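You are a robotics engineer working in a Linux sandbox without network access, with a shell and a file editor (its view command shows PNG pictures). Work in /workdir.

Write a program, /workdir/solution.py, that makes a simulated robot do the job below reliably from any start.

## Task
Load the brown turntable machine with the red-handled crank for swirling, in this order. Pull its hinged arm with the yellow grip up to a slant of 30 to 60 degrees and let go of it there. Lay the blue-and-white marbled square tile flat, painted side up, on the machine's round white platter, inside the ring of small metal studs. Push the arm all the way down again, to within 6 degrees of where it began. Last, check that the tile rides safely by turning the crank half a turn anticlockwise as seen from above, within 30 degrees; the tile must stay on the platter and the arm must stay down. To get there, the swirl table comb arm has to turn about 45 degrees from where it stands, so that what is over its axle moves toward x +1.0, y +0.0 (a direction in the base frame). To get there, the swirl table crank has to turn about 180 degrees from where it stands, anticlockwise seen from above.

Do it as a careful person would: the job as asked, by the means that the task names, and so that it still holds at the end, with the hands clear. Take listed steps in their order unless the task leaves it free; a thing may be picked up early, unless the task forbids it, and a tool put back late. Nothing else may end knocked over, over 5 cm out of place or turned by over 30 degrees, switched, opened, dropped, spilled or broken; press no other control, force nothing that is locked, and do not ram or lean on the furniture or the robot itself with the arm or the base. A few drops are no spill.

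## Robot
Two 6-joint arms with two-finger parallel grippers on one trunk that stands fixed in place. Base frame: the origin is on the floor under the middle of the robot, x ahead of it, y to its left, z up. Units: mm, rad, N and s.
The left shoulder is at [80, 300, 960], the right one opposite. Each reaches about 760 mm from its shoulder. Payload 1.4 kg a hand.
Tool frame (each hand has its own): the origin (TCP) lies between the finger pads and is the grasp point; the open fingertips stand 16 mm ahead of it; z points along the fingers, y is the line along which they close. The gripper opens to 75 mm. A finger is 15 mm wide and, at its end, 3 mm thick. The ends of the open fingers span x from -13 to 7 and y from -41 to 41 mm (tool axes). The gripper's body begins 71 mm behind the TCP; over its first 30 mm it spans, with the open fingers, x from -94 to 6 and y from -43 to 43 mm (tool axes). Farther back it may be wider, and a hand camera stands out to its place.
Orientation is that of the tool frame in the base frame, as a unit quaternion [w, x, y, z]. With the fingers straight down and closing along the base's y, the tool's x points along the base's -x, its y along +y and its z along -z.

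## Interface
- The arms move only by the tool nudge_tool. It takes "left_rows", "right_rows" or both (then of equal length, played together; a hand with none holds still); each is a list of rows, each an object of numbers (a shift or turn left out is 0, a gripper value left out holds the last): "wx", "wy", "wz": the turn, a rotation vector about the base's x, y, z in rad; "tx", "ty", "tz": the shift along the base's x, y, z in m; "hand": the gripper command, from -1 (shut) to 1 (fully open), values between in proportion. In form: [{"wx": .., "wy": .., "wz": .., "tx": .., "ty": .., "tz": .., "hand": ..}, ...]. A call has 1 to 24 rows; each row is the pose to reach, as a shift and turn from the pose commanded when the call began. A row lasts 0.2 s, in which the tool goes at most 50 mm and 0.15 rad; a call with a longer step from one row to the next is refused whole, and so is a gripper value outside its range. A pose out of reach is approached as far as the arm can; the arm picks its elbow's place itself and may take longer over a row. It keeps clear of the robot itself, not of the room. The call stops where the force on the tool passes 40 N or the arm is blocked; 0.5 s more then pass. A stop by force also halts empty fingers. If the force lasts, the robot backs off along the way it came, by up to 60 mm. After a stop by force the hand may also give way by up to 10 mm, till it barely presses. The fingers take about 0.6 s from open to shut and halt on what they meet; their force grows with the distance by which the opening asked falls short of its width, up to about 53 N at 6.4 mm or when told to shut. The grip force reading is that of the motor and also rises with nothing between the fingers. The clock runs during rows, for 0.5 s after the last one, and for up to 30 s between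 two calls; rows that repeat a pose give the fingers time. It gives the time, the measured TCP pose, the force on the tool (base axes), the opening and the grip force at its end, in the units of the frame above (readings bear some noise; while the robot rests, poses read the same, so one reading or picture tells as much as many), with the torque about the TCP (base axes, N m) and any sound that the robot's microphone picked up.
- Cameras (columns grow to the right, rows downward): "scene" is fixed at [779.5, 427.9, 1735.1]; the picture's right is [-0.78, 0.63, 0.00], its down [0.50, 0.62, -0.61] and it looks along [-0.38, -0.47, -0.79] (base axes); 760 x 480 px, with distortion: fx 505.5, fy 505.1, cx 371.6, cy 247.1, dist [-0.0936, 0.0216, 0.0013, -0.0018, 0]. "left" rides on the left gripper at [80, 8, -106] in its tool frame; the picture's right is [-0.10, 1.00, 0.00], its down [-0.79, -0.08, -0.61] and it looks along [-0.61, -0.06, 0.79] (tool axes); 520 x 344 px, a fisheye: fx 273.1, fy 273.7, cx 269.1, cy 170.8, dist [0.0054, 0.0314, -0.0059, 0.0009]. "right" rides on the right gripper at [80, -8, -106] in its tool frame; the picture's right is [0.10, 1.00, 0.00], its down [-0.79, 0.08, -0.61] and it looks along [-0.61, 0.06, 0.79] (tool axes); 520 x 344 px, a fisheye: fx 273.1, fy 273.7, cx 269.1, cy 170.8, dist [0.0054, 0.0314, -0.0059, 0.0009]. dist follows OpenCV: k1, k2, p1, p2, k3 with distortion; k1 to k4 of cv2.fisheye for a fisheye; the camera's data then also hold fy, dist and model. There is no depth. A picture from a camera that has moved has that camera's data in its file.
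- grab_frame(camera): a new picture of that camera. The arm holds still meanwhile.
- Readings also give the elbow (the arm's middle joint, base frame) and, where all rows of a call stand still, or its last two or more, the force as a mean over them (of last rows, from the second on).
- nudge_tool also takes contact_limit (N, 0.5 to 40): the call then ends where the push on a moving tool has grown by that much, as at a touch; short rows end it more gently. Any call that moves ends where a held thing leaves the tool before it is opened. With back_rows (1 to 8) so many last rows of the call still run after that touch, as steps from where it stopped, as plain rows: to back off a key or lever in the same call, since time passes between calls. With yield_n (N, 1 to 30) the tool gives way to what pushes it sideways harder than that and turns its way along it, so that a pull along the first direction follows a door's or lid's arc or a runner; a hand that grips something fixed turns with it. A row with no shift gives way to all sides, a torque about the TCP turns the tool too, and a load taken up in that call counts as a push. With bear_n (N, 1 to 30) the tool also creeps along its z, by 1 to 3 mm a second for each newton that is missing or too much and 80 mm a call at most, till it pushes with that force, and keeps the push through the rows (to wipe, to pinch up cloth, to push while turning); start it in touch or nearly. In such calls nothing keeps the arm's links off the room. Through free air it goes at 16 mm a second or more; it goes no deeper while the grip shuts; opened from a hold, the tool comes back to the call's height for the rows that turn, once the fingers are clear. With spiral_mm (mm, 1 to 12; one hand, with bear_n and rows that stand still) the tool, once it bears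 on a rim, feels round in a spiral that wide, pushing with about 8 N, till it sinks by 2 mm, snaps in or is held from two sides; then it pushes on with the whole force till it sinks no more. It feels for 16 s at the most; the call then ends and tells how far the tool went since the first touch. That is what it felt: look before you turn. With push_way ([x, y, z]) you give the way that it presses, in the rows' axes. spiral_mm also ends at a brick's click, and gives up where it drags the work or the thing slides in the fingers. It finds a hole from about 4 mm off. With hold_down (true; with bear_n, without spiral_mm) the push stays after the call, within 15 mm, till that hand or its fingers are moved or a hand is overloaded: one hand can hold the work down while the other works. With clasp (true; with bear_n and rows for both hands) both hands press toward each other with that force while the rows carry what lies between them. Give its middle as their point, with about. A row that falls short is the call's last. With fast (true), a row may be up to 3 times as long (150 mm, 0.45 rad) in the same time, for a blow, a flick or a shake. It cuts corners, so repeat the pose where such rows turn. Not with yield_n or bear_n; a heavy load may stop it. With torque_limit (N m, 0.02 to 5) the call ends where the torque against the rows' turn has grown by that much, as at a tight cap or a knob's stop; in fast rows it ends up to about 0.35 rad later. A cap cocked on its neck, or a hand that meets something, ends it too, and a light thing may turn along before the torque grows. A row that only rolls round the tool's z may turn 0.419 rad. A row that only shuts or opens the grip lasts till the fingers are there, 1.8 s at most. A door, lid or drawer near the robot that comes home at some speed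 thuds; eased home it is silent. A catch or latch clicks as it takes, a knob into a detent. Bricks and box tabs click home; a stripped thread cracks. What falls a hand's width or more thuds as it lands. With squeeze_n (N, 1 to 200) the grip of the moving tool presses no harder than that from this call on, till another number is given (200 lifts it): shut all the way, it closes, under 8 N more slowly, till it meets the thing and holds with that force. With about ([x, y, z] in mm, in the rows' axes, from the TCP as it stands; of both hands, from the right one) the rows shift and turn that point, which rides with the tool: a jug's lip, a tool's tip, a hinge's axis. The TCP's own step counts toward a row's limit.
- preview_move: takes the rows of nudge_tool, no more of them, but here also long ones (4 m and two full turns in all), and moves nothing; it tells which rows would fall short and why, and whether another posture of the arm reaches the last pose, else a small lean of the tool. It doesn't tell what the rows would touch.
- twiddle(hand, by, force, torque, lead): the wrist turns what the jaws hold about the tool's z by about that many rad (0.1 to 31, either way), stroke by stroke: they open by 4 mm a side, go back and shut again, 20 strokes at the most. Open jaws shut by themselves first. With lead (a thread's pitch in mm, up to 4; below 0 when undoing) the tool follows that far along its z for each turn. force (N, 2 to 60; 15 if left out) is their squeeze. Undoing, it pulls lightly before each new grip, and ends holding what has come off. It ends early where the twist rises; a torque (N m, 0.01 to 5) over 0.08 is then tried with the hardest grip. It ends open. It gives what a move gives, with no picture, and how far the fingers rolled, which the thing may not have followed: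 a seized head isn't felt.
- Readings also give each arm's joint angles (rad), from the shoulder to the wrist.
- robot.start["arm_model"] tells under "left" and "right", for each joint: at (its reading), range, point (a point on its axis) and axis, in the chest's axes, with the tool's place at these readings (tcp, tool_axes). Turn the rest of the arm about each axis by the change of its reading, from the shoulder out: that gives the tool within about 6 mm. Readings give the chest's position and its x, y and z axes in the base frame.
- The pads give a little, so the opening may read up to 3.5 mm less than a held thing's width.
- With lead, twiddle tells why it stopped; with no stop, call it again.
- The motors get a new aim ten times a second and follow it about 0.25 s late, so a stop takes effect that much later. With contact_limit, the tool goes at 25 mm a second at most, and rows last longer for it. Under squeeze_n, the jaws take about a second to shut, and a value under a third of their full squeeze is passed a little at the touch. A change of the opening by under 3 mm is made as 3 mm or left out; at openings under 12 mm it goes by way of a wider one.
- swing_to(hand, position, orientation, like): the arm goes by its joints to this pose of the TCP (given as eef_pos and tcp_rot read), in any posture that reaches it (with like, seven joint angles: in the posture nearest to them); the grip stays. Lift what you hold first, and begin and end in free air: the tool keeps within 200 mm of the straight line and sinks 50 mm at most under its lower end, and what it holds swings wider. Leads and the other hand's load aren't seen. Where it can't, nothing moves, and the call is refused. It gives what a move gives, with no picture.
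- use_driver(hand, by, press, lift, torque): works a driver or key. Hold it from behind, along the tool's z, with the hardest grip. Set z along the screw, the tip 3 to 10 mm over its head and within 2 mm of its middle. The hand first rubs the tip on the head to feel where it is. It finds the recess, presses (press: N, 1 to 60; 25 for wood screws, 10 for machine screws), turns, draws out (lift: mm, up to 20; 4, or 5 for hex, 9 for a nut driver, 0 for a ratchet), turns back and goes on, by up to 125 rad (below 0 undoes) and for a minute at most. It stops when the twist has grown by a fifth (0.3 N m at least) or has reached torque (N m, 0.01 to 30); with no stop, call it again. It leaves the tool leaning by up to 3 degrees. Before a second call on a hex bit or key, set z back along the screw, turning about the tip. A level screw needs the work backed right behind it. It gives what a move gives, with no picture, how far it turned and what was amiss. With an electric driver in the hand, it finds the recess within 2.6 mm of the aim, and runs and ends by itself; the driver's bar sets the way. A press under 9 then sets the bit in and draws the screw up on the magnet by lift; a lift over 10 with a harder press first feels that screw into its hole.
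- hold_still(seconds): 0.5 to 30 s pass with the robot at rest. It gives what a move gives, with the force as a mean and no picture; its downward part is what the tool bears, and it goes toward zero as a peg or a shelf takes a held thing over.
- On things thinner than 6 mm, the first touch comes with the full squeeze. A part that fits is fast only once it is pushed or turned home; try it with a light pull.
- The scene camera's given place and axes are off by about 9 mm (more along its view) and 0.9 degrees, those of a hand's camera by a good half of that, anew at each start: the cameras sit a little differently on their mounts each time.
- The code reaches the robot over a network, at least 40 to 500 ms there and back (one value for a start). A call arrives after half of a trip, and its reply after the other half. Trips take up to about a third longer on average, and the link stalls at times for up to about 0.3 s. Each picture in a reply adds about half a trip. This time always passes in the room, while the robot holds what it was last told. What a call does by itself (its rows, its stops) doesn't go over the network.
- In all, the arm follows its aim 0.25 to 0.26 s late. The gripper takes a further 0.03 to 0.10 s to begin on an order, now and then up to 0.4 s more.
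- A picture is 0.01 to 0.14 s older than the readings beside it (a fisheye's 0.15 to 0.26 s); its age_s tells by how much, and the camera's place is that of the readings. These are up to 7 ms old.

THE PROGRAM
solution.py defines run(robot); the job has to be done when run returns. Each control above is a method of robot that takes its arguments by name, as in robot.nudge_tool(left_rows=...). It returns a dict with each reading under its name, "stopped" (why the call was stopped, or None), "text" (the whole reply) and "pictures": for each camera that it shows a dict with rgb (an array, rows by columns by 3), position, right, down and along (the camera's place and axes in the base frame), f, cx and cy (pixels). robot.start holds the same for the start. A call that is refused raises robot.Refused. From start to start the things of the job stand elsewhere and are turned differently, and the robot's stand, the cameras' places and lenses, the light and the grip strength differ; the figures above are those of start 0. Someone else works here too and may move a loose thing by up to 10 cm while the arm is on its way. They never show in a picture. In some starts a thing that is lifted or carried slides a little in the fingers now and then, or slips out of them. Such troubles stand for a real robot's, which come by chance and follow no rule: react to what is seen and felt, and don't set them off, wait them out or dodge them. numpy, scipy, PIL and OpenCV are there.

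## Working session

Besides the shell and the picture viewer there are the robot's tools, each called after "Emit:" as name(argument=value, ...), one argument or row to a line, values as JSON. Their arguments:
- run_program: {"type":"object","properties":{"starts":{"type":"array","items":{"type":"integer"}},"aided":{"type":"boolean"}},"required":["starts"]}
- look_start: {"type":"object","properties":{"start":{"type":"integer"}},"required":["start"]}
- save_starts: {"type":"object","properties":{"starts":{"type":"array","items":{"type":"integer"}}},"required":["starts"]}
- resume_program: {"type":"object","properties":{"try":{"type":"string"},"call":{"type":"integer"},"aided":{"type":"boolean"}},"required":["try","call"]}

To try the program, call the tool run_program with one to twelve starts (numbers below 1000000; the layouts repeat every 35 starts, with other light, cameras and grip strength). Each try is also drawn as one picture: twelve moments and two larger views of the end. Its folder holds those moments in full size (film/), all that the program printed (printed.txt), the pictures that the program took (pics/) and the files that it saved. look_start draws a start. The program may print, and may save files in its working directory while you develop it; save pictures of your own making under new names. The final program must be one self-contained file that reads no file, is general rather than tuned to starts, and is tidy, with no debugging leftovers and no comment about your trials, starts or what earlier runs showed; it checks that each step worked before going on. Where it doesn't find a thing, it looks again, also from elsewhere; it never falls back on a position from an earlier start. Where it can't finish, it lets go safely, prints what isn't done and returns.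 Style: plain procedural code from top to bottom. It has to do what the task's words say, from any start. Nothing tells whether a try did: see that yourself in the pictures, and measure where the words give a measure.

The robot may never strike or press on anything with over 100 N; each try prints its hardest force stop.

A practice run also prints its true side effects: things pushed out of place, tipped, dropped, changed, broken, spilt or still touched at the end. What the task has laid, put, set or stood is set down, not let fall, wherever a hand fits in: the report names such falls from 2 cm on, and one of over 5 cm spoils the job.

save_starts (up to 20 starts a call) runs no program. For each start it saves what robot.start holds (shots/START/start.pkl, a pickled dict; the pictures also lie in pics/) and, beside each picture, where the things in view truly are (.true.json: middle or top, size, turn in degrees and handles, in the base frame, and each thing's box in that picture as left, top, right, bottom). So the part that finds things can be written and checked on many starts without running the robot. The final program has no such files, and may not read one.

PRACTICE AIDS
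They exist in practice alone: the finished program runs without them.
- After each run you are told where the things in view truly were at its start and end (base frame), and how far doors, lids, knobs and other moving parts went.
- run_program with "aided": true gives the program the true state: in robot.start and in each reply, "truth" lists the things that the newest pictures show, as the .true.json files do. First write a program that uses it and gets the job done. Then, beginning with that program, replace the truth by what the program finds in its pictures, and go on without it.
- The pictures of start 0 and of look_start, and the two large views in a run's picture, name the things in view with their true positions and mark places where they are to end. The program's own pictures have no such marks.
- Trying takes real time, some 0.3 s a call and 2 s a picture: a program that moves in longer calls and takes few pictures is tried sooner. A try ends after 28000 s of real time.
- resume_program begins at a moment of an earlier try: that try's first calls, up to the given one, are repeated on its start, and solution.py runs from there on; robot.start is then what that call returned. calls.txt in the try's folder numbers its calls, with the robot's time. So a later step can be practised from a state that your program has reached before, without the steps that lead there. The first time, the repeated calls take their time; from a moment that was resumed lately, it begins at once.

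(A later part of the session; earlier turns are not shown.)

Emit:
run_program(
  starts=[35000,35002,35003,35005,35007,35009,35011,35024,35025,35026,35027,35028],
)

```text
start 35000: the program ran to its end; ended at 201 s after 136 calls; force stops 0; side effects: none; picture: runs/026_start35000/film.png
truly, at the start (base frame, mm): swirl table comb arm middle [666.0, 50.0, 982.0], turned to -0.0 degrees (shut 0.0, open 95.0); ceramic tile middle [467.0, 270.0, 887.0], turned -180.0 degrees; swirl table platter top top [610.0, 50.0, 925.0], turned -90.0 degrees; swirl table crank middle [510.0, -181.0, 935.0], turned to 0.0 degrees (shut 0.0, open 360.0); spin art machine power switch middle [408.0, 430.0, 943.0], turned to -0.0 degrees (shut 0.0, open 50.0); spin art machine speed dial middle [409.0, 550.0, 948.0], turned to 0.0 degrees (shut 0.0, open 120.0); tilt table deck middle [618.0, -500.0, 1008.0], turned to 0.0 degrees (shut 0.0, open 28.0); swirl table platter middle [610.0, 50.0, 919.0], turned to 0.0 degrees (shut 0.0, open 360.0)
truly, at the end (base frame, mm): swirl table comb arm middle [666.0, 50.0, 982.0], turned to -0.0 degrees (shut 0.0, open 95.0); ceramic tile middle [611.0, 46.0, 928.0], turned -106.0 degrees; swirl table platter top top [610.0, 50.0, 925.0], turned -3.0 degrees; swirl table crank middle [511.0, -163.0, 935.0], turned to 173.0 degrees (shut 0.0, open 360.0); spin art machine power switch middle [408.0, 430.0, 943.0], turned to -0.0 degrees (shut 0.0, open 50.0); swirl table platter middle [610.0, 50.0, 919.0], turned to 86.5 degrees (shut 0.0, open 360.0); spin art machine speed dial middle [409.0, 550.0, 948.0], turned to 0.0 degrees (shut 0.0, open 120.0); tilt table deck middle [618.0, -500.0, 1008.0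], turned to 0.0 degrees (shut 0.0, open 28.0); spin art machine lid middle [644.0, 549.0, 1076.0], turned to -0.0 degrees (shut 0.0, open 100.0); spin art machine platter middle [650.0, 550.0, 1033.0], turned to 0.0 degrees (shut 0.0, open 360.0)
truly, parts that move: swirl table comb arm turns from 0 (shut) to 95 (open) degrees: -0 at the start, -0 to 40.9 on the way, -0 at the end; swirl table crank turns from 0 (shut) to 360 (open) degrees: 0 at the start, 0 to 173.1 on the way, 173 at the end; spin art machine power switch turns from 0 (shut) to 50 (open) degrees: -0 at the start, -0 to -0 on the way, -0 at the end; spin art machine speed dial turns from 0 (shut) to 120 (open) degrees: 0 at the start, 0 to 0 on the way, 0 at the end; tilt table deck turns from 0 (shut) to 28 (open) degrees: 0 at the start, 0 to 0 on the way, 0 at the end; swirl table platter turns from 0 (shut) to 360 (open) degrees: 0 at the start, 0 to 86.5 on the way, 86.5 at the end; spin art machine lid turns from 0 (shut) to 100 (open) degrees: -0 at the start, -0 to -0 on the way, -0 at the end; spin art machine platter turns from 0 (shut) to 360 (open) degrees: 0 at the start, 0 to 0 on the way, 0 at the end
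Done: the tile is on the platter, the arm is down and the crank has made half a turn.

start 35002: the program ran to its end; ended at 188 s after 139 calls; force stops 0; side effects: none; picture: runs/026_start35002/film.png
truly, at the start (base frame, mm): swirl table comb arm middle [616.0, 150.0, 982.0], turned to -0.0 degrees (shut 0.0, open 95.0); ceramic tile middle [429.0, 370.0, 887.0], turned -180.0 degrees; swirl table platter top top [560.0, 150.0, 925.0], turned -90.0 degrees; swirl table crank middle [460.0, -81.0, 935.0], turned to 0.0 degrees (shut 0.0, open 360.0); spin art machine power switch middle [358.0, 530.0, 943.0], turned to -0.0 degrees (shut 0.0, open 50.0); swirl table platter middle [560.0, 150.0, 919.0], turned to 0.0 degrees (shut 0.0, open 360.0); tilt table deck middle [568.0, -400.0, 1008.0], turned to 0.0 degrees (shut 0.0, open 28.0)
truly, at the end (base frame, mm): swirl table comb arm middle [616.0, 150.0, 982.0], turned to -0.0 degrees (shut 0.0, open 95.0); ceramic tile middle [555.0, 147.0, 928.0], turned -101.0 degrees; swirl table platter top top [560.0, 150.0, 925.0], turned -1.0 degrees; swirl table crank middle [460.0, -63.0, 935.0], turned to 178.5 degrees (shut 0.0, open 360.0); spin art machine power switch middle [358.0, 530.0, 943.0], turned to -0.0 degrees (shut 0.0, open 50.0); swirl table platter middle [560.0, 150.0, 919.0], turned to 89.2 degrees (shut 0.0, open 360.0); spin art machine speed dial middle [359.0, 650.0, 948.0], turned to 0.0 degrees (shut 0.0, open 120.0); tilt table deck middle [568.0, -400.0, 1008.0], turned to 0.0 degrees (shut 0.0, open 28.0); spin art machine lid middle [594.0, 649.0, 1076.0], turned to -0.0 degrees (shut 0.0, open 100.0); spin art machine platter middle [600.0,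 650.0, 1033.0], turned to 0.0 degrees (shut 0.0, open 360.0)
truly, parts that move: swirl table comb arm turns from 0 (shut) to 95 (open) degrees: -0 at the start, -0 to 40.1 on the way, -0 at the end; swirl table crank turns from 0 (shut) to 360 (open) degrees: 0 at the start, 0 to 178.5 on the way, 178.5 at the end; spin art machine power switch turns from 0 (shut) to 50 (open) degrees: -0 at the start, -0 to -0 on the way, -0 at the end; swirl table platter turns from 0 (shut) to 360 (open) degrees: 0 at the start, 0 to 89.2 on the way, 89.2 at the end; tilt table deck turns from 0 (shut) to 28 (open) degrees: 0 at the start, 0 to 0 on the way, 0 at the end; spin art machine speed dial turns from 0 (shut) to 120 (open) degrees: 0 at the start, 0 to 0 on the way, 0 at the end; spin art machine lid turns from 0 (shut) to 100 (open) degrees: -0 at the start, -0 to -0 on the way, -0 at the end; spin art machine platter turns from 0 (shut) to 360 (open) degrees: 0 at the start, 0 to 0 on the way, 0 at the end
Done: the tile is on the platter, the arm is down and the crank has made half a turn.

start 35003: the program ran to its end; ended at 192 s after 139 calls; force stops 0; side effects: none; picture: runs/026_start35003/film.png
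truly, at the start (base frame, mm): swirl table comb arm middle [666.0, 100.0, 982.0], turned to -0.0 degrees (shut 0.0, open 95.0); ceramic tile middle [486.0, 320.0, 887.0], turned -180.0 degrees; swirl table platter top top [610.0, 100.0, 925.0], turned -90.0 degrees; swirl table crank middle [510.0, -131.0, 935.0], turned to 0.0 degrees (shut 0.0, open 360.0); spin art machine power switch middle [408.0, 480.0, 943.0], turned to -0.0 degrees (shut 0.0, open 50.0); spin art machine speed dial middle [409.0, 600.0, 948.0], turned to 0.0 degrees (shut 0.0, open 120.0); tilt table deck middle [618.0, -450.0, 1008.0], turned to 0.0 degrees (shut 0.0, open 28.0); swirl table platter middle [610.0, 100.0, 919.0], turned to 0.0 degrees (shut 0.0, open 360.0)
truly, at the end (base frame, mm): swirl table comb arm middle [666.0, 100.0, 982.0], turned to -0.0 degrees (shut 0.0, open 95.0); ceramic tile middle [614.0, 93.0, 928.0], turned -102.0 degrees; swirl table platter top top [610.0, 100.0, 925.0], turned -2.0 degrees; swirl table crank middle [511.0, -113.0, 935.0], turned to 176.1 degrees (shut 0.0, open 360.0); spin art machine power switch middle [408.0, 480.0, 943.0], turned to -0.0 degrees (shut 0.0, open 50.0); swirl table platter middle [610.0, 100.0, 919.0], turned to 88.0 degrees (shut 0.0, open 360.0); spin art machine speed dial middle [409.0, 600.0, 948.0], turned to 0.0 degrees (shut 0.0, open 120.0); tilt table deck middle [618.0, -450.0, 1008.0], turned to 0.0 degrees (shut 0.0, open 28.0); spin art machine lid middle [644.0, 599.0, 1076.0], turned to -0.0 degrees (shut 0.0, open 100.0); spin art machine platter middle [650.0, 600.0, 1033.0], turned to 0.0 degrees (shut 0.0, open 360.0)
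truly, parts that move: swirl table comb arm turns from 0 (shut) to 95 (open) degrees: -0 at the start, -0 to 40.2 on the way, -0 at the end; swirl table crank turns from 0 (shut) to 360 (open) degrees: 0 at the start, 0 to 176.1 on the way, 176.1 at the end; spin art machine power switch turns from 0 (shut) to 50 (open) degrees: -0 at the start, -0 to -0 on the way, -0 at the end; spin art machine speed dial turns from 0 (shut) to 120 (open) degrees: 0 at the start, 0 to 0 on the way, 0 at the end; tilt table deck turns from 0 (shut) to 28 (open) degrees: 0 at the start, 0 to 0 on the way, 0 at the end; swirl table platter turns from 0 (shut) to 360 (open) degrees: 0 at the start, 0 to 88 on the way, 88 at the end; spin art machine lid turns from 0 (shut) to 100 (open) degrees: -0 at the start, -0 to -0 on the way, -0 at the end; spin art machine platter turns from 0 (shut) to 360 (open) degrees: 0 at the start, 0 to 0 on the way, 0 at the end
Done: the tile is on the platter, the arm is down and the crank has made half a turn.

start 35005: the program ran to its end; ended at 187 s after 134 calls; force stops 0; side effects: none; picture: runs/026_start35005/film.png
truly, at the start (base frame, mm): swirl table comb arm middle [616.0, 100.0, 982.0], turned to -0.0 degrees (shut 0.0, open 95.0); ceramic tile middle [442.0, 320.0, 887.0], turned -180.0 degrees; swirl table platter top top [560.0, 100.0, 925.0], turned -90.0 degrees; swirl table crank middle [460.0, -131.0, 935.0], turned to 0.0 degrees (shut 0.0, open 360.0); spin art machine power switch middle [358.0, 480.0, 943.0], turned to -0.0 degrees (shut 0.0, open 50.0); swirl table platter middle [560.0, 100.0, 919.0], turned to 0.0 degrees (shut 0.0, open 360.0); tilt table deck middle [568.0, -450.0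, 1008.0], turned to 0.0 degrees (shut 0.0, open 28.0)
truly, at the end (base frame, mm): swirl table comb arm middle [616.0, 100.0, 982.0], turned to 0.0 degrees (shut 0.0, open 95.0); ceramic tile middle [557.0, 97.0, 928.0], turned -102.0 degrees; swirl table platter top top [560.0, 100.0, 925.0], turned 0.0 degrees; swirl table crank middle [460.0, -113.0, 935.0], turned to 180.0 degrees (shut 0.0, open 360.0); swirl table platter middle [560.0, 100.0, 919.0], turned to 90.0 degrees (shut 0.0, open 360.0); spin art machine power switch middle [358.0, 480.0, 943.0], turned to -0.0 degrees (shut 0.0, open 50.0); spin art machine speed dial middle [359.0, 600.0, 948.0], turned to 0.0 degrees (shut 0.0, open 120.0); tilt table deck middle [568.0, -450.0, 1008.0], turned to 0.0 degrees (shut 0.0, open 28.0); spin art machine lid middle [594.0, 599.0, 1076.0], turned to -0.0 degrees (shut 0.0, open 100.0); spin art machine platter middle [600.0, 600.0, 1033.0], turned to 0.0 degrees (shut 0.0, open 360.0)
truly, parts that move: swirl table comb arm turns from 0 (shut) to 95 (open) degrees: -0 at the start, -0 to 42.6 on the way, 0 at the end; swirl table crank turns from 0 (shut) to 360 (open) degrees: 0 at the start, 0 to 180.1 on the way, 180 at the end; spin art machine power switch turns from 0 (shut) to 50 (open) degrees: -0 at the start, -0 to -0 on the way, -0 at the end; swirl table platter turns from 0 (shut) to 360 (open) degrees: 0 at the start, 0 to 90 on the way, 90 at the end; tilt table deck turns from 0 (shut) to 28 (open) degrees: 0 at the start, 0 to 0 on the way, 0 at the end; spin art machine lid turns from 0 (shut) to 100 (open) degrees: -0 at the start, -0 to -0 on the way, -0 at the end; spin art machine speed dial turns from 0 (shut) to 120 (open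) degrees: 0 at the start, 0 to 0 on the way, 0 at the end; spin art machine platter turns from 0 (shut) to 360 (open) degrees: 0 at the start, 0 to 0 on the way, 0 at the end
Done: the tile is on the platter, the arm is down and the crank has made half a turn.

start 35007: the program ran to its end; ended at 204 s after 141 calls; force stops 0; side effects: none; picture: runs/026_start35007/film.png
truly, at the start (base frame, mm): swirl table comb arm middle [666.0, 100.0, 982.0], turned to -0.0 degrees (shut 0.0, open 95.0); ceramic tile middle [481.0, 320.0, 887.0], turned -180.0 degrees; swirl table platter top top [610.0, 100.0, 925.0], turned -90.0 degrees; swirl table crank middle [510.0, -131.0, 935.0], turned to 0.0 degrees (shut 0.0, open 360.0); spin art machine power switch middle [408.0, 480.0, 943.0], turned to -0.0 degrees (shut 0.0, open 50.0); spin art machine speed dial middle [409.0, 600.0, 948.0], turned to 0.0 degrees (shut 0.0, open 120.0); tilt table deck middle [618.0, -450.0, 1008.0], turned to 0.0 degrees (shut 0.0, open 28.0); swirl table platter middle [610.0, 100.0, 919.0], turned to 0.0 degrees (shut 0.0, open 360.0)
truly, at the end (base frame, mm): swirl table comb arm middle [666.0, 100.0, 982.0], turned to -0.0 degrees (shut 0.0, open 95.0); ceramic tile middle [608.0, 93.0, 928.0], turned -102.0 degrees; swirl table platter top top [610.0, 100.0, 925.0], turned -1.0 degrees; swirl table crank middle [510.0, -113.0, 935.0], turned to 177.5 degrees (shut 0.0, open 360.0); spin art machine power switch middle [408.0, 480.0, 943.0], turned to -0.0 degrees (shut 0.0, open 50.0); swirl table platter middle [610.0, 100.0, 919.0], turned to 88.8 degrees (shut 0.0, open 360.0); spin art machine speed dial middle [409.0, 600.0, 948.0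], turned to 0.0 degrees (shut 0.0, open 120.0); tilt table deck middle [618.0, -450.0, 1008.0], turned to 0.0 degrees (shut 0.0, open 28.0); spin art machine lid middle [644.0, 599.0, 1076.0], turned to -0.0 degrees (shut 0.0, open 100.0); spin art machine platter middle [650.0, 600.0, 1033.0], turned to 0.0 degrees (shut 0.0, open 360.0)
truly, parts that move: swirl table comb arm turns from 0 (shut) to 95 (open) degrees: -0 at the start, -0 to 41.9 on the way, -0 at the end; swirl table crank turns from 0 (shut) to 360 (open) degrees: 0 at the start, 0 to 177.5 on the way, 177.5 at the end; spin art machine power switch turns from 0 (shut) to 50 (open) degrees: -0 at the start, -0 to -0 on the way, -0 at the end; spin art machine speed dial turns from 0 (shut) to 120 (open) degrees: 0 at the start, 0 to 0 on the way, 0 at the end; tilt table deck turns from 0 (shut) to 28 (open) degrees: 0 at the start, 0 to 0 on the way, 0 at the end; swirl table platter turns from 0 (shut) to 360 (open) degrees: 0 at the start, 0 to 88.8 on the way, 88.8 at the end; spin art machine lid turns from 0 (shut) to 100 (open) degrees: -0 at the start, -0 to -0 on the way, -0 at the end; spin art machine platter turns from 0 (shut) to 360 (open) degrees: 0 at the start, 0 to 0 on the way, 0 at the end
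Done: the tile is on the platter, the arm is down and the crank has made half a turn.

start 35009: the program ran to its end; ended at 203 s after 141 calls; force stops 0; side effects: none; picture: runs/026_start35009/film.png
truly, at the start (base frame, mm): swirl table comb arm middle [616.0, 50.0, 982.0], turned to -0.0 degrees (shut 0.0, open 95.0); ceramic tile middle [420.0, 270.0, 887.0], turned -180.0 degrees; swirl table platter top top [560.0, 50.0, 925.0], turned -90.0 degrees; swirl table crank middle [460.0, -181.0, 935.0], turned to 0.0 degrees (shut 0.0, open 360.0); spin art machine power switch middle [358.0, 430.0, 943.0], turned to -0.0 degrees (shut 0.0, open 50.0); swirl table platter middle [560.0, 50.0, 919.0], turned to 0.0 degrees (shut 0.0, open 360.0); tilt table deck middle [568.0, -500.0, 1008.0], turned to 0.0 degrees (shut 0.0, open 28.0)
truly, at the end (base frame, mm): swirl table comb arm middle [616.0, 50.0, 982.0], turned to -0.0 degrees (shut 0.0, open 95.0); ceramic tile middle [559.0, 50.0, 928.0], turned -105.0 degrees; swirl table platter top top [560.0, 50.0, 925.0], turned 0.0 degrees; swirl table crank middle [460.0, -163.0, 935.0], turned to 180.5 degrees (shut 0.0, open 360.0); spin art machine power switch middle [358.0, 430.0, 943.0], turned to -0.0 degrees (shut 0.0, open 50.0); swirl table platter middle [560.0, 50.0, 919.0], turned to 90.3 degrees (shut 0.0, open 360.0); spin art machine speed dial middle [359.0, 550.0, 948.0], turned to 0.0 degrees (shut 0.0, open 120.0); tilt table deck middle [568.0, -500.0, 1008.0], turned to 0.0 degrees (shut 0.0, open 28.0); spin art machine lid middle [594.0, 549.0, 1076.0], turned to -0.0 degrees (shut 0.0, open 100.0); spin art machine platter middle [600.0, 550.0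, 1033.0], turned to 0.0 degrees (shut 0.0, open 360.0)
truly, parts that move: swirl table comb arm turns from 0 (shut) to 95 (open) degrees: -0 at the start, -0 to 41.6 on the way, -0 at the end; swirl table crank turns from 0 (shut) to 360 (open) degrees: 0 at the start, -0.1 to 180.5 on the way, 180.5 at the end; spin art machine power switch turns from 0 (shut) to 50 (open) degrees: -0 at the start, -0 to -0 on the way, -0 at the end; swirl table platter turns from 0 (shut) to 360 (open) degrees: 0 at the start, 0 to 90.3 on the way, 90.3 at the end; tilt table deck turns from 0 (shut) to 28 (open) degrees: 0 at the start, 0 to 0 on the way, 0 at the end; spin art machine platter turns from 0 (shut) to 360 (open) degrees: 0 at the start, 0 to 0 on the way, 0 at the end; spin art machine lid turns from 0 (shut) to 100 (open) degrees: -0 at the start, -0 to -0 on the way, -0 at the end; spin art machine speed dial turns from 0 (shut) to 120 (open) degrees: 0 at the start, 0 to 0 on the way, 0 at the end
Done: the tile is on the platter, the arm is down and the crank has made half a turn.

start 35011: the program ran to its end; ended at 194 s after 138 calls; force stops 0; side effects: none; picture: runs/026_start35011/film.png
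truly, at the start (base frame, mm): swirl table comb arm middle [666.0, 100.0, 982.0], turned to -0.0 degrees (shut 0.0, open 95.0); ceramic tile middle [474.0, 320.0, 887.0], turned -180.0 degrees; swirl table platter top top [610.0, 100.0, 925.0], turned -90.0 degrees; swirl table crank middle [510.0, -131.0, 935.0], turned to 0.0 degrees (shut 0.0, open 360.0); spin art machine power switch middle [408.0, 480.0, 943.0], turned to -0.0 degrees (shut 0.0, open 50.0); spin art machine speed dial middle [409.0, 600.0, 948.0], turned to 0.0 degrees (shut 0.0, open 120.0); tilt table deck middle [618.0, -450.0, 1008.0], turned to 0.0 degrees (shut 0.0, open 28.0); swirl table platter middle [610.0, 100.0, 919.0], turned to 0.0 degrees (shut 0.0, open 360.0)
truly, at the end (base frame, mm): swirl table comb arm middle [666.0, 100.0, 982.0], turned to -0.0 degrees (shut 0.0, open 95.0); ceramic tile middle [612.0, 91.0, 928.0], turned -102.0 degrees; swirl table platter top top [610.0, 100.0, 925.0], turned -1.0 degrees; swirl table crank middle [510.0, -113.0, 935.0], turned to 178.1 degrees (shut 0.0, open 360.0); spin art machine power switch middle [408.0, 480.0, 943.0], turned to -0.0 degrees (shut 0.0, open 50.0); swirl table platter middle [610.0, 100.0, 919.0], turned to 89.0 degrees (shut 0.0, open 360.0); spin art machine speed dial middle [409.0, 600.0, 948.0], turned to 0.0 degrees (shut 0.0, open 120.0); tilt table deck middle [618.0, -450.0, 1008.0], turned to 0.0 degrees (shut 0.0, open 28.0); spin art machine lid middle [644.0, 599.0, 1076.0], turned to -0.0 degrees (shut 0.0, open 100.0); spin art machine platter middle [650.0, 600.0, 1033.0], turned to 0.0 degrees (shut 0.0, open 360.0)
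truly, parts that move: swirl table comb arm turns from 0 (shut) to 95 (open) degrees: -0 at the start, -0 to 40.6 on the way, -0 at the end; swirl table crank turns from 0 (shut) to 360 (open) degrees: 0 at the start, 0 to 178.1 on the way, 178.1 at the end; spin art machine power switch turns from 0 (shut) to 50 (open) degrees: -0 at the start, -0 to -0 on the way, -0 at the end; spin art machine speed dial turns from 0 (shut) to 120 (open) degrees: 0 at the start, 0 to 0 on the way, 0 at the end; tilt table deck turns from 0 (shut) to 28 (open) degrees: 0 at the start, 0 to 0 on the way, 0 at the end; swirl table platter turns from 0 (shut) to 360 (open) degrees: 0 at the start, 0 to 89 on the way, 89 at the end; spin art machine lid turns from 0 (shut) to 100 (open) degrees: -0 at the start, -0 to -0 on the way, -0 at the end; spin art machine platter turns from 0 (shut) to 360 (open) degrees: 0 at the start, 0 to 0 on the way, 0 at the end
Done: the tile is on the platter, the arm is down and the crank has made half a turn.

start 35024: the program ran to its end; ended at 221 s after 139 calls; force stops 0; side effects: none; picture: runs/026_start35024/film.png
truly, at the start (base frame, mm): swirl table comb arm middle [616.0, 50.0, 982.0], turned to -0.0 degrees (shut 0.0, open 95.0); ceramic tile middle [412.0, 270.0, 887.0], turned -180.0 degrees; swirl table platter top top [560.0, 50.0, 925.0], turned -90.0 degrees; swirl table crank middle [460.0, -181.0, 935.0], turned to 0.0 degrees (shut 0.0, open 360.0); spin art machine power switch middle [358.0, 430.0, 943.0], turned to -0.0 degrees (shut 0.0, open 50.0); swirl table platter middle [560.0, 50.0, 919.0], turned to 0.0 degrees (shut 0.0, open 360.0); tilt table deck middle [568.0, -500.0, 1008.0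], turned to 0.0 degrees (shut 0.0, open 28.0)
truly, at the end (base frame, mm): swirl table comb arm middle [616.0, 50.0, 982.0], turned to 0.0 degrees (shut 0.0, open 95.0); ceramic tile middle [561.0, 40.0, 928.0], turned -107.0 degrees; swirl table platter top top [560.0, 50.0, 925.0], turned -1.0 degrees; swirl table crank middle [460.0, -163.0, 935.0], turned to 177.3 degrees (shut 0.0, open 360.0); spin art machine power switch middle [358.0, 430.0, 943.0], turned to -0.0 degrees (shut 0.0, open 50.0); swirl table platter middle [560.0, 50.0, 919.0], turned to 88.7 degrees (shut 0.0, open 360.0); spin art machine speed dial middle [359.0, 550.0, 948.0], turned to 0.0 degrees (shut 0.0, open 120.0); tilt table deck middle [568.0, -500.0, 1008.0], turned to 0.0 degrees (shut 0.0, open 28.0); spin art machine lid middle [594.0, 549.0, 1076.0], turned to -0.0 degrees (shut 0.0, open 100.0); spin art machine platter middle [600.0, 550.0, 1033.0], turned to 0.0 degrees (shut 0.0, open 360.0)
truly, parts that move: swirl table comb arm turns from 0 (shut) to 95 (open) degrees: -0 at the start, -0 to 41.9 on the way, 0 at the end; swirl table crank turns from 0 (shut) to 360 (open) degrees: 0 at the start, 0 to 177.3 on the way, 177.3 at the end; spin art machine power switch turns from 0 (shut) to 50 (open) degrees: -0 at the start, -0 to -0 on the way, -0 at the end; swirl table platter turns from 0 (shut) to 360 (open) degrees: 0 at the start, 0 to 88.7 on the way, 88.7 at the end; tilt table deck turns from 0 (shut) to 28 (open) degrees: 0 at the start, 0 to 0 on the way, 0 at the end; spin art machine lid turns from 0 (shut) to 100 (open) degrees: -0 at the start, -0 to -0 on the way, -0 at the end; spin art machine platter turns from 0 (shut) to 360 (open) degrees: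 0 at the start, 0 to 0 on the way, 0 at the end; spin art machine speed dial turns from 0 (shut) to 120 (open) degrees: 0 at the start, 0 to 0 on the way, 0 at the end
Done: the tile is on the platter, the arm is down and the crank has made half a turn.

start 35025: the program ran to its end; ended at 187 s after 133 calls; force stops 0; side effects: none; picture: runs/026_start35025/film.png
truly, at the start (base frame, mm): swirl table comb arm middle [616.0, 50.0, 982.0], turned to -0.0 degrees (shut 0.0, open 95.0); ceramic tile middle [433.0, 270.0, 887.0], turned -180.0 degrees; swirl table platter top top [560.0, 50.0, 925.0], turned -90.0 degrees; swirl table crank middle [460.0, -181.0, 935.0], turned to 0.0 degrees (shut 0.0, open 360.0); spin art machine power switch middle [358.0, 430.0, 943.0], turned to -0.0 degrees (shut 0.0, open 50.0); spin art machine speed dial middle [359.0, 550.0, 948.0], turned to 0.0 degrees (shut 0.0, open 120.0); swirl table platter middle [560.0, 50.0, 919.0], turned to 0.0 degrees (shut 0.0, open 360.0); tilt table deck middle [568.0, -500.0, 1008.0], turned to 0.0 degrees (shut 0.0, open 28.0)
truly, at the end (base frame, mm): swirl table comb arm middle [616.0, 50.0, 982.0], turned to -0.0 degrees (shut 0.0, open 95.0); ceramic tile middle [557.0, 40.0, 928.0], turned -106.0 degrees; swirl table platter top top [560.0, 50.0, 925.0], turned -2.0 degrees; swirl table crank middle [460.0, -163.0, 935.0], turned to 176.8 degrees (shut 0.0, open 360.0); spin art machine power switch middle [358.0, 430.0, 943.0], turned to -0.0 degrees (shut 0.0, open 50.0); swirl table platter middle [560.0, 50.0, 919.0], turned to 88.4 degrees (shut 0.0, open 360.0); spin art machine speed dial middle [359.0, 550.0, 948.0], turned to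 0.0 degrees (shut 0.0, open 120.0); tilt table deck middle [568.0, -500.0, 1008.0], turned to 0.0 degrees (shut 0.0, open 28.0); spin art machine lid middle [594.0, 549.0, 1076.0], turned to -0.0 degrees (shut 0.0, open 100.0); spin art machine platter middle [600.0, 550.0, 1033.0], turned to 0.0 degrees (shut 0.0, open 360.0)
truly, parts that move: swirl table comb arm turns from 0 (shut) to 95 (open) degrees: -0 at the start, -0 to 39.2 on the way, -0 at the end; swirl table crank turns from 0 (shut) to 360 (open) degrees: 0 at the start, -0.2 to 176.8 on the way, 176.8 at the end; spin art machine power switch turns from 0 (shut) to 50 (open) degrees: -0 at the start, -0 to -0 on the way, -0 at the end; spin art machine speed dial turns from 0 (shut) to 120 (open) degrees: 0 at the start, 0 to 0 on the way, 0 at the end; swirl table platter turns from 0 (shut) to 360 (open) degrees: 0 at the start, -0.1 to 88.4 on the way, 88.4 at the end; tilt table deck turns from 0 (shut) to 28 (open) degrees: 0 at the start, 0 to 0 on the way, 0 at the end; spin art machine lid turns from 0 (shut) to 100 (open) degrees: -0 at the start, -0 to -0 on the way, -0 at the end; spin art machine platter turns from 0 (shut) to 360 (open) degrees: 0 at the start, 0 to 0 on the way, 0 at the end
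Done: the tile is on the platter, the arm is down and the crank has made half a turn.

start 35026: the program ran to its end; ended at 199 s after 134 calls; force stops 0; side effects: none; picture: runs/026_start35026/film.png
truly, at the start (base frame, mm): swirl table comb arm middle [616.0, 50.0, 982.0], turned to -0.0 degrees (shut 0.0, open 95.0); ceramic tile middle [424.0, 270.0, 887.0], turned -180.0 degrees; swirl table platter top top [560.0, 50.0, 925.0], turned -90.0 degrees; swirl table crank middle [460.0, -181.0, 935.0], turned to 0.0 degrees (shut 0.0, open 360.0); spin art machine power switch middle [358.0, 430.0, 943.0], turned to -0.0 degrees (shut 0.0, open 50.0); swirl table platter middle [560.0, 50.0, 919.0], turned to 0.0 degrees (shut 0.0, open 360.0); tilt table deck middle [568.0, -500.0, 1008.0], turned to 0.0 degrees (shut 0.0, open 28.0); spin art machine platter middle [600.0, 550.0, 1033.0], turned to 0.0 degrees (shut 0.0, open 360.0)
truly, at the end (base frame, mm): swirl table comb arm middle [616.0, 50.0, 982.0], turned to -0.0 degrees (shut 0.0, open 95.0); ceramic tile middle [563.0, 48.0, 928.0], turned -106.0 degrees; swirl table platter top top [560.0, 50.0, 925.0], turned -1.0 degrees; swirl table crank middle [460.0, -163.0, 935.0], turned to 177.8 degrees (shut 0.0, open 360.0); spin art machine power switch middle [358.0, 430.0, 943.0], turned to -0.0 degrees (shut 0.0, open 50.0); swirl table platter middle [560.0, 50.0, 919.0], turned to 88.9 degrees (shut 0.0, open 360.0); spin art machine speed dial middle [359.0, 550.0, 948.0], turned to 0.0 degrees (shut 0.0, open 120.0); tilt table deck middle [568.0, -500.0, 1008.0], turned to 0.0 degrees (shut 0.0, open 28.0); spin art machine lid middle [594.0, 549.0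, 1076.0], turned to -0.0 degrees (shut 0.0, open 100.0); spin art machine platter middle [600.0, 550.0, 1033.0], turned to 0.0 degrees (shut 0.0, open 360.0)
truly, parts that move: swirl table comb arm turns from 0 (shut) to 95 (open) degrees: -0 at the start, -0 to 41.8 on the way, -0 at the end; swirl table crank turns from 0 (shut) to 360 (open) degrees: 0 at the start, 0 to 177.8 on the way, 177.8 at the end; spin art machine power switch turns from 0 (shut) to 50 (open) degrees: -0 at the start, -0 to -0 on the way, -0 at the end; swirl table platter turns from 0 (shut) to 360 (open) degrees: 0 at the start, 0 to 88.9 on the way, 88.9 at the end; tilt table deck turns from 0 (shut) to 28 (open) degrees: 0 at the start, 0 to 0 on the way, 0 at the end; spin art machine platter turns from 0 (shut) to 360 (open) degrees: 0 at the start, 0 to 0 on the way, 0 at the end; spin art machine lid turns from 0 (shut) to 100 (open) degrees: -0 at the start, -0 to -0 on the way, -0 at the end; spin art machine speed dial turns from 0 (shut) to 120 (open) degrees: 0 at the start, 0 to 0 on the way, 0 at the end
Done: the tile is on the platter, the arm is down and the crank has made half a turn.

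start 35027: the program ran to its end; ended at 213 s after 138 calls; force stops 0; side effects: none; picture: runs/026_start35027/film.png
truly, at the start (base frame, mm): swirl table comb arm middle [616.0, 50.0, 982.0], turned to -0.0 degrees (shut 0.0, open 95.0); ceramic tile middle [438.0, 270.0, 887.0], turned 180.0 degrees; swirl table platter top top [560.0, 50.0, 925.0], turned -90.0 degrees; swirl table crank middle [460.0, -181.0, 935.0], turned to 0.0 degrees (shut 0.0, open 360.0); spin art machine power switch middle [358.0, 430.0, 943.0], turned to -0.0 degrees (shut 0.0, open 50.0); swirl table platter middle [560.0, 50.0, 919.0], turned to 0.0 degrees (shut 0.0, open 360.0); tilt table deck middle [568.0, -500.0, 1008.0], turned to 0.0 degrees (shut 0.0, open 28.0)
truly, at the end (base frame, mm): swirl table comb arm middle [616.0, 50.0, 982.0], turned to -0.0 degrees (shut 0.0, open 95.0); ceramic tile middle [557.0, 48.0, 928.0], turned -107.0 degrees; swirl table platter top top [560.0, 50.0, 925.0], turned -2.0 degrees; swirl table crank middle [461.0, -163.0, 935.0], turned to 175.1 degrees (shut 0.0, open 360.0); spin art machine power switch middle [358.0, 430.0, 943.0], turned to -0.0 degrees (shut 0.0, open 50.0); swirl table platter middle [560.0, 50.0, 919.0], turned to 87.6 degrees (shut 0.0, open 360.0); spin art machine speed dial middle [359.0, 550.0, 948.0], turned to 0.0 degrees (shut 0.0, open 120.0); tilt table deck middle [568.0, -500.0, 1008.0], turned to 0.0 degrees (shut 0.0, open 28.0); spin art machine lid middle [594.0, 549.0, 1076.0], turned to -0.0 degrees (shut 0.0, open 100.0); spin art machine platter middle [600.0, 550.0, 1033.0], turned to 0.0 degrees (shut 0.0, open 360.0)
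truly, parts that move: swirl table comb arm turns from 0 (shut) to 95 (open) degrees: -0 at the start, -0 to 41.9 on the way, -0 at the end; swirl table crank turns from 0 (shut) to 360 (open) degrees: 0 at the start, -0.1 to 175.1 on the way, 175.1 at the end; spin art machine power switch turns from 0 (shut) to 50 (open) degrees: -0 at the start, -0 to -0 on the way, -0 at the end; swirl table platter turns from 0 (shut) to 360 (open) degrees: 0 at the start, -0.1 to 87.6 on the way, 87.6 at the end; tilt table deck turns from 0 (shut) to 28 (open) degrees: 0 at the start, 0 to 0 on the way, 0 at the end; spin art machine platter turns from 0 (shut) to 360 (open) degrees: 0 at the start, 0 to 0 on the way, 0 at the end; spin art machine lid turns from 0 (shut) to 100 (open) degrees: -0 at the start, -0 to -0 on the way, -0 at the end; spin art machine speed dial turns from 0 (shut) to 120 (open) degrees: 0 at the start, 0 to 0 on the way, 0 at the end
Done: the tile is on the platter, the arm is down and the crank has made half a turn.

start 35028: the program ran to its end; ended at 187 s after 134 calls; force stops 0; side effects: none; picture: runs/026_start35028/film.png
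truly, at the start (base frame, mm): swirl table comb arm middle [616.0, 50.0, 982.0], turned to -0.0 degrees (shut 0.0, open 95.0); ceramic tile middle [425.0, 270.0, 887.0], turned -180.0 degrees; swirl table platter top top [560.0, 50.0, 925.0], turned -90.0 degrees; swirl table crank middle [460.0, -181.0, 935.0], turned to 0.0 degrees (shut 0.0, open 360.0); spin art machine power switch middle [358.0, 430.0, 943.0], turned to -0.0 degrees (shut 0.0, open 50.0); spin art machine speed dial middle [359.0, 550.0, 948.0], turned to 0.0 degrees (shut 0.0, open 120.0); swirl table platter middle [560.0, 50.0, 919.0], turned to 0.0 degrees (shut 0.0, open 360.0); tilt table deck middle [568.0, -500.0, 1008.0], turned to 0.0 degrees (shut 0.0, open 28.0)
truly, at the end (base frame, mm): swirl table comb arm middle [616.0, 50.0, 982.0], turned to -0.0 degrees (shut 0.0, open 95.0); ceramic tile middle [561.0, 42.0, 928.0], turned -107.0 degrees; swirl table platter top top [560.0, 50.0, 925.0], turned -3.0 degrees; swirl table crank middle [461.0, -163.0, 935.0], turned to 173.8 degrees (shut 0.0, open 360.0); spin art machine power switch middle [358.0, 430.0, 943.0], turned to -0.0 degrees (shut 0.0, open 50.0); swirl table platter middle [560.0, 50.0, 919.0], turned to 86.9 degrees (shut 0.0, open 360.0); spin art machine speed dial middle [359.0, 550.0, 948.0], turned to 0.0 degrees (shut 0.0, open 120.0); tilt table deck middle [568.0, -500.0, 1008.0], turned to 0.0 degrees (shut 0.0, open 28.0); spin art machine lid middle [594.0, 549.0, 1076.0], turned to -0.0 degrees (shut 0.0, open 100.0); spin art machine platter middle [600.0, 550.0, 1033.0], turned to 0.0 degrees (shut 0.0, open 360.0)
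truly, parts that move: swirl table comb arm turns from 0 (shut) to 95 (open) degrees: -0 at the start, -0 to 41.7 on the way, -0 at the end; swirl table crank turns from 0 (shut) to 360 (open) degrees: 0 at the start, -0.1 to 173.8 on the way, 173.8 at the end; spin art machine power switch turns from 0 (shut) to 50 (open) degrees: -0 at the start, -0 to -0 on the way, -0 at the end; spin art machine speed dial turns from 0 (shut) to 120 (open) degrees: 0 at the start, 0 to 0 on the way, 0 at the end; swirl table platter turns from 0 (shut) to 360 (open) degrees: 0 at the start, 0 to 86.9 on the way, 86.9 at the end; tilt table deck turns from 0 (shut) to 28 (open) degrees: 0 at the start, 0 to 0 on the way, 0 at the end; spin art machine platter turns from 0 (shut) to 360 (open) degrees: 0 at the start, 0 to 0 on the way, 0 at the end; spin art machine lid turns from 0 (shut) to 100 (open) degrees: -0 at the start, -0 to -0 on the way, -0 at the end
Done: the tile is on the platter, the arm is down and the crank has made half a turn.
```

```bash
cd /workdir; md5sum solution.py runs/026_start35028/solution.py runs/025_start7012/solution.py; python3 - <<'E'
import glob,cv2,numpy as np
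ims=[]
for d in sorted(glob.glob('/workdir/runs/02[56]_*')):
    im=cv2.imread(sorted(glob.glob(d+'/film/11_*.png'))[0])
    h,w=im.shape[:2]
    im=cv2.resize(im[int(h*.25):,int(w*.1):int(w*.7)],(260,205),interpolation=cv2.INTER_AREA)
    cv2.putText(im,d.split('start')[1],(3,14),0,.5,(0,255,255),1); ims.append(im)
cv2.imwrite('/tmp/ends.png',np.vstack([np.hstack(ims[i:i+6]) for i in range(0,24,6)]))
E
```

```text
0687e0471a4407a6e750e0271124d974  solution.py
0687e0471a4407a6e750e0271124d974  runs/026_start35028/solution.py
0687e0471a4407a6e750e0271124d974  runs/025_start7012/solution.py
```

View /tmp/ends.png

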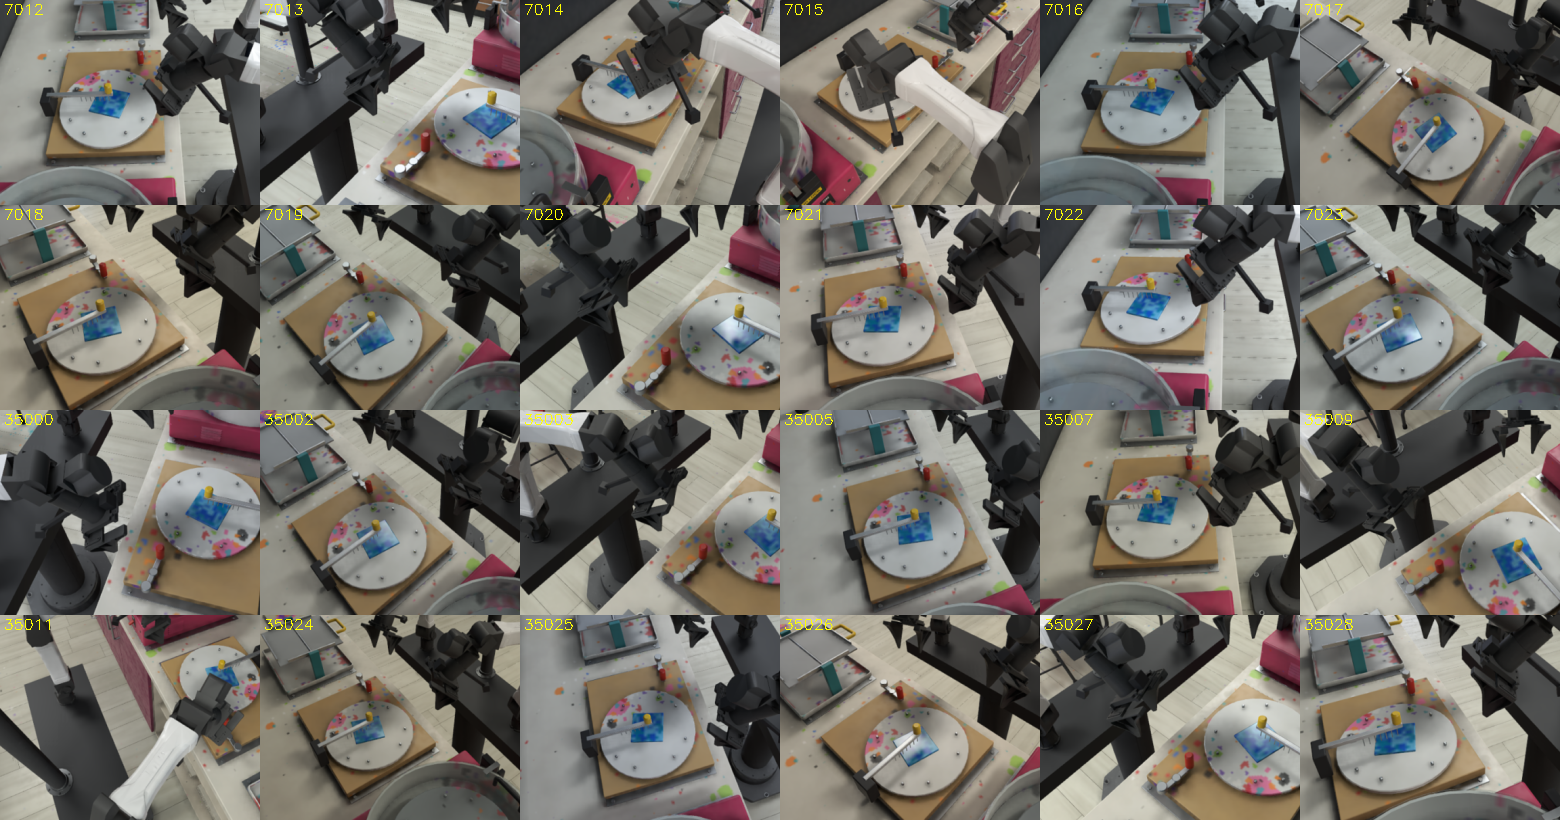

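```bash
cd /workdir/runs/025_start7015/pics; cp $(ls *_left.png | tail -2 | head -1) /tmp/e7015.png; ls /workdir
```

```text
dev
pics
runs
shots
solution.py
start0
```

View /tmp/e7015.png

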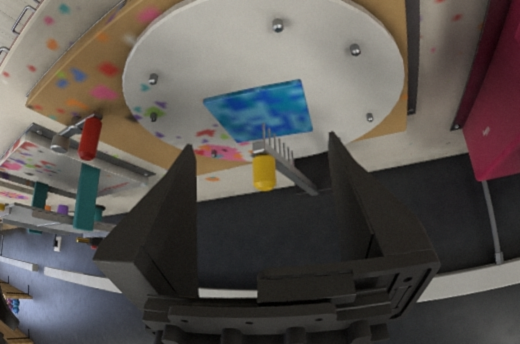

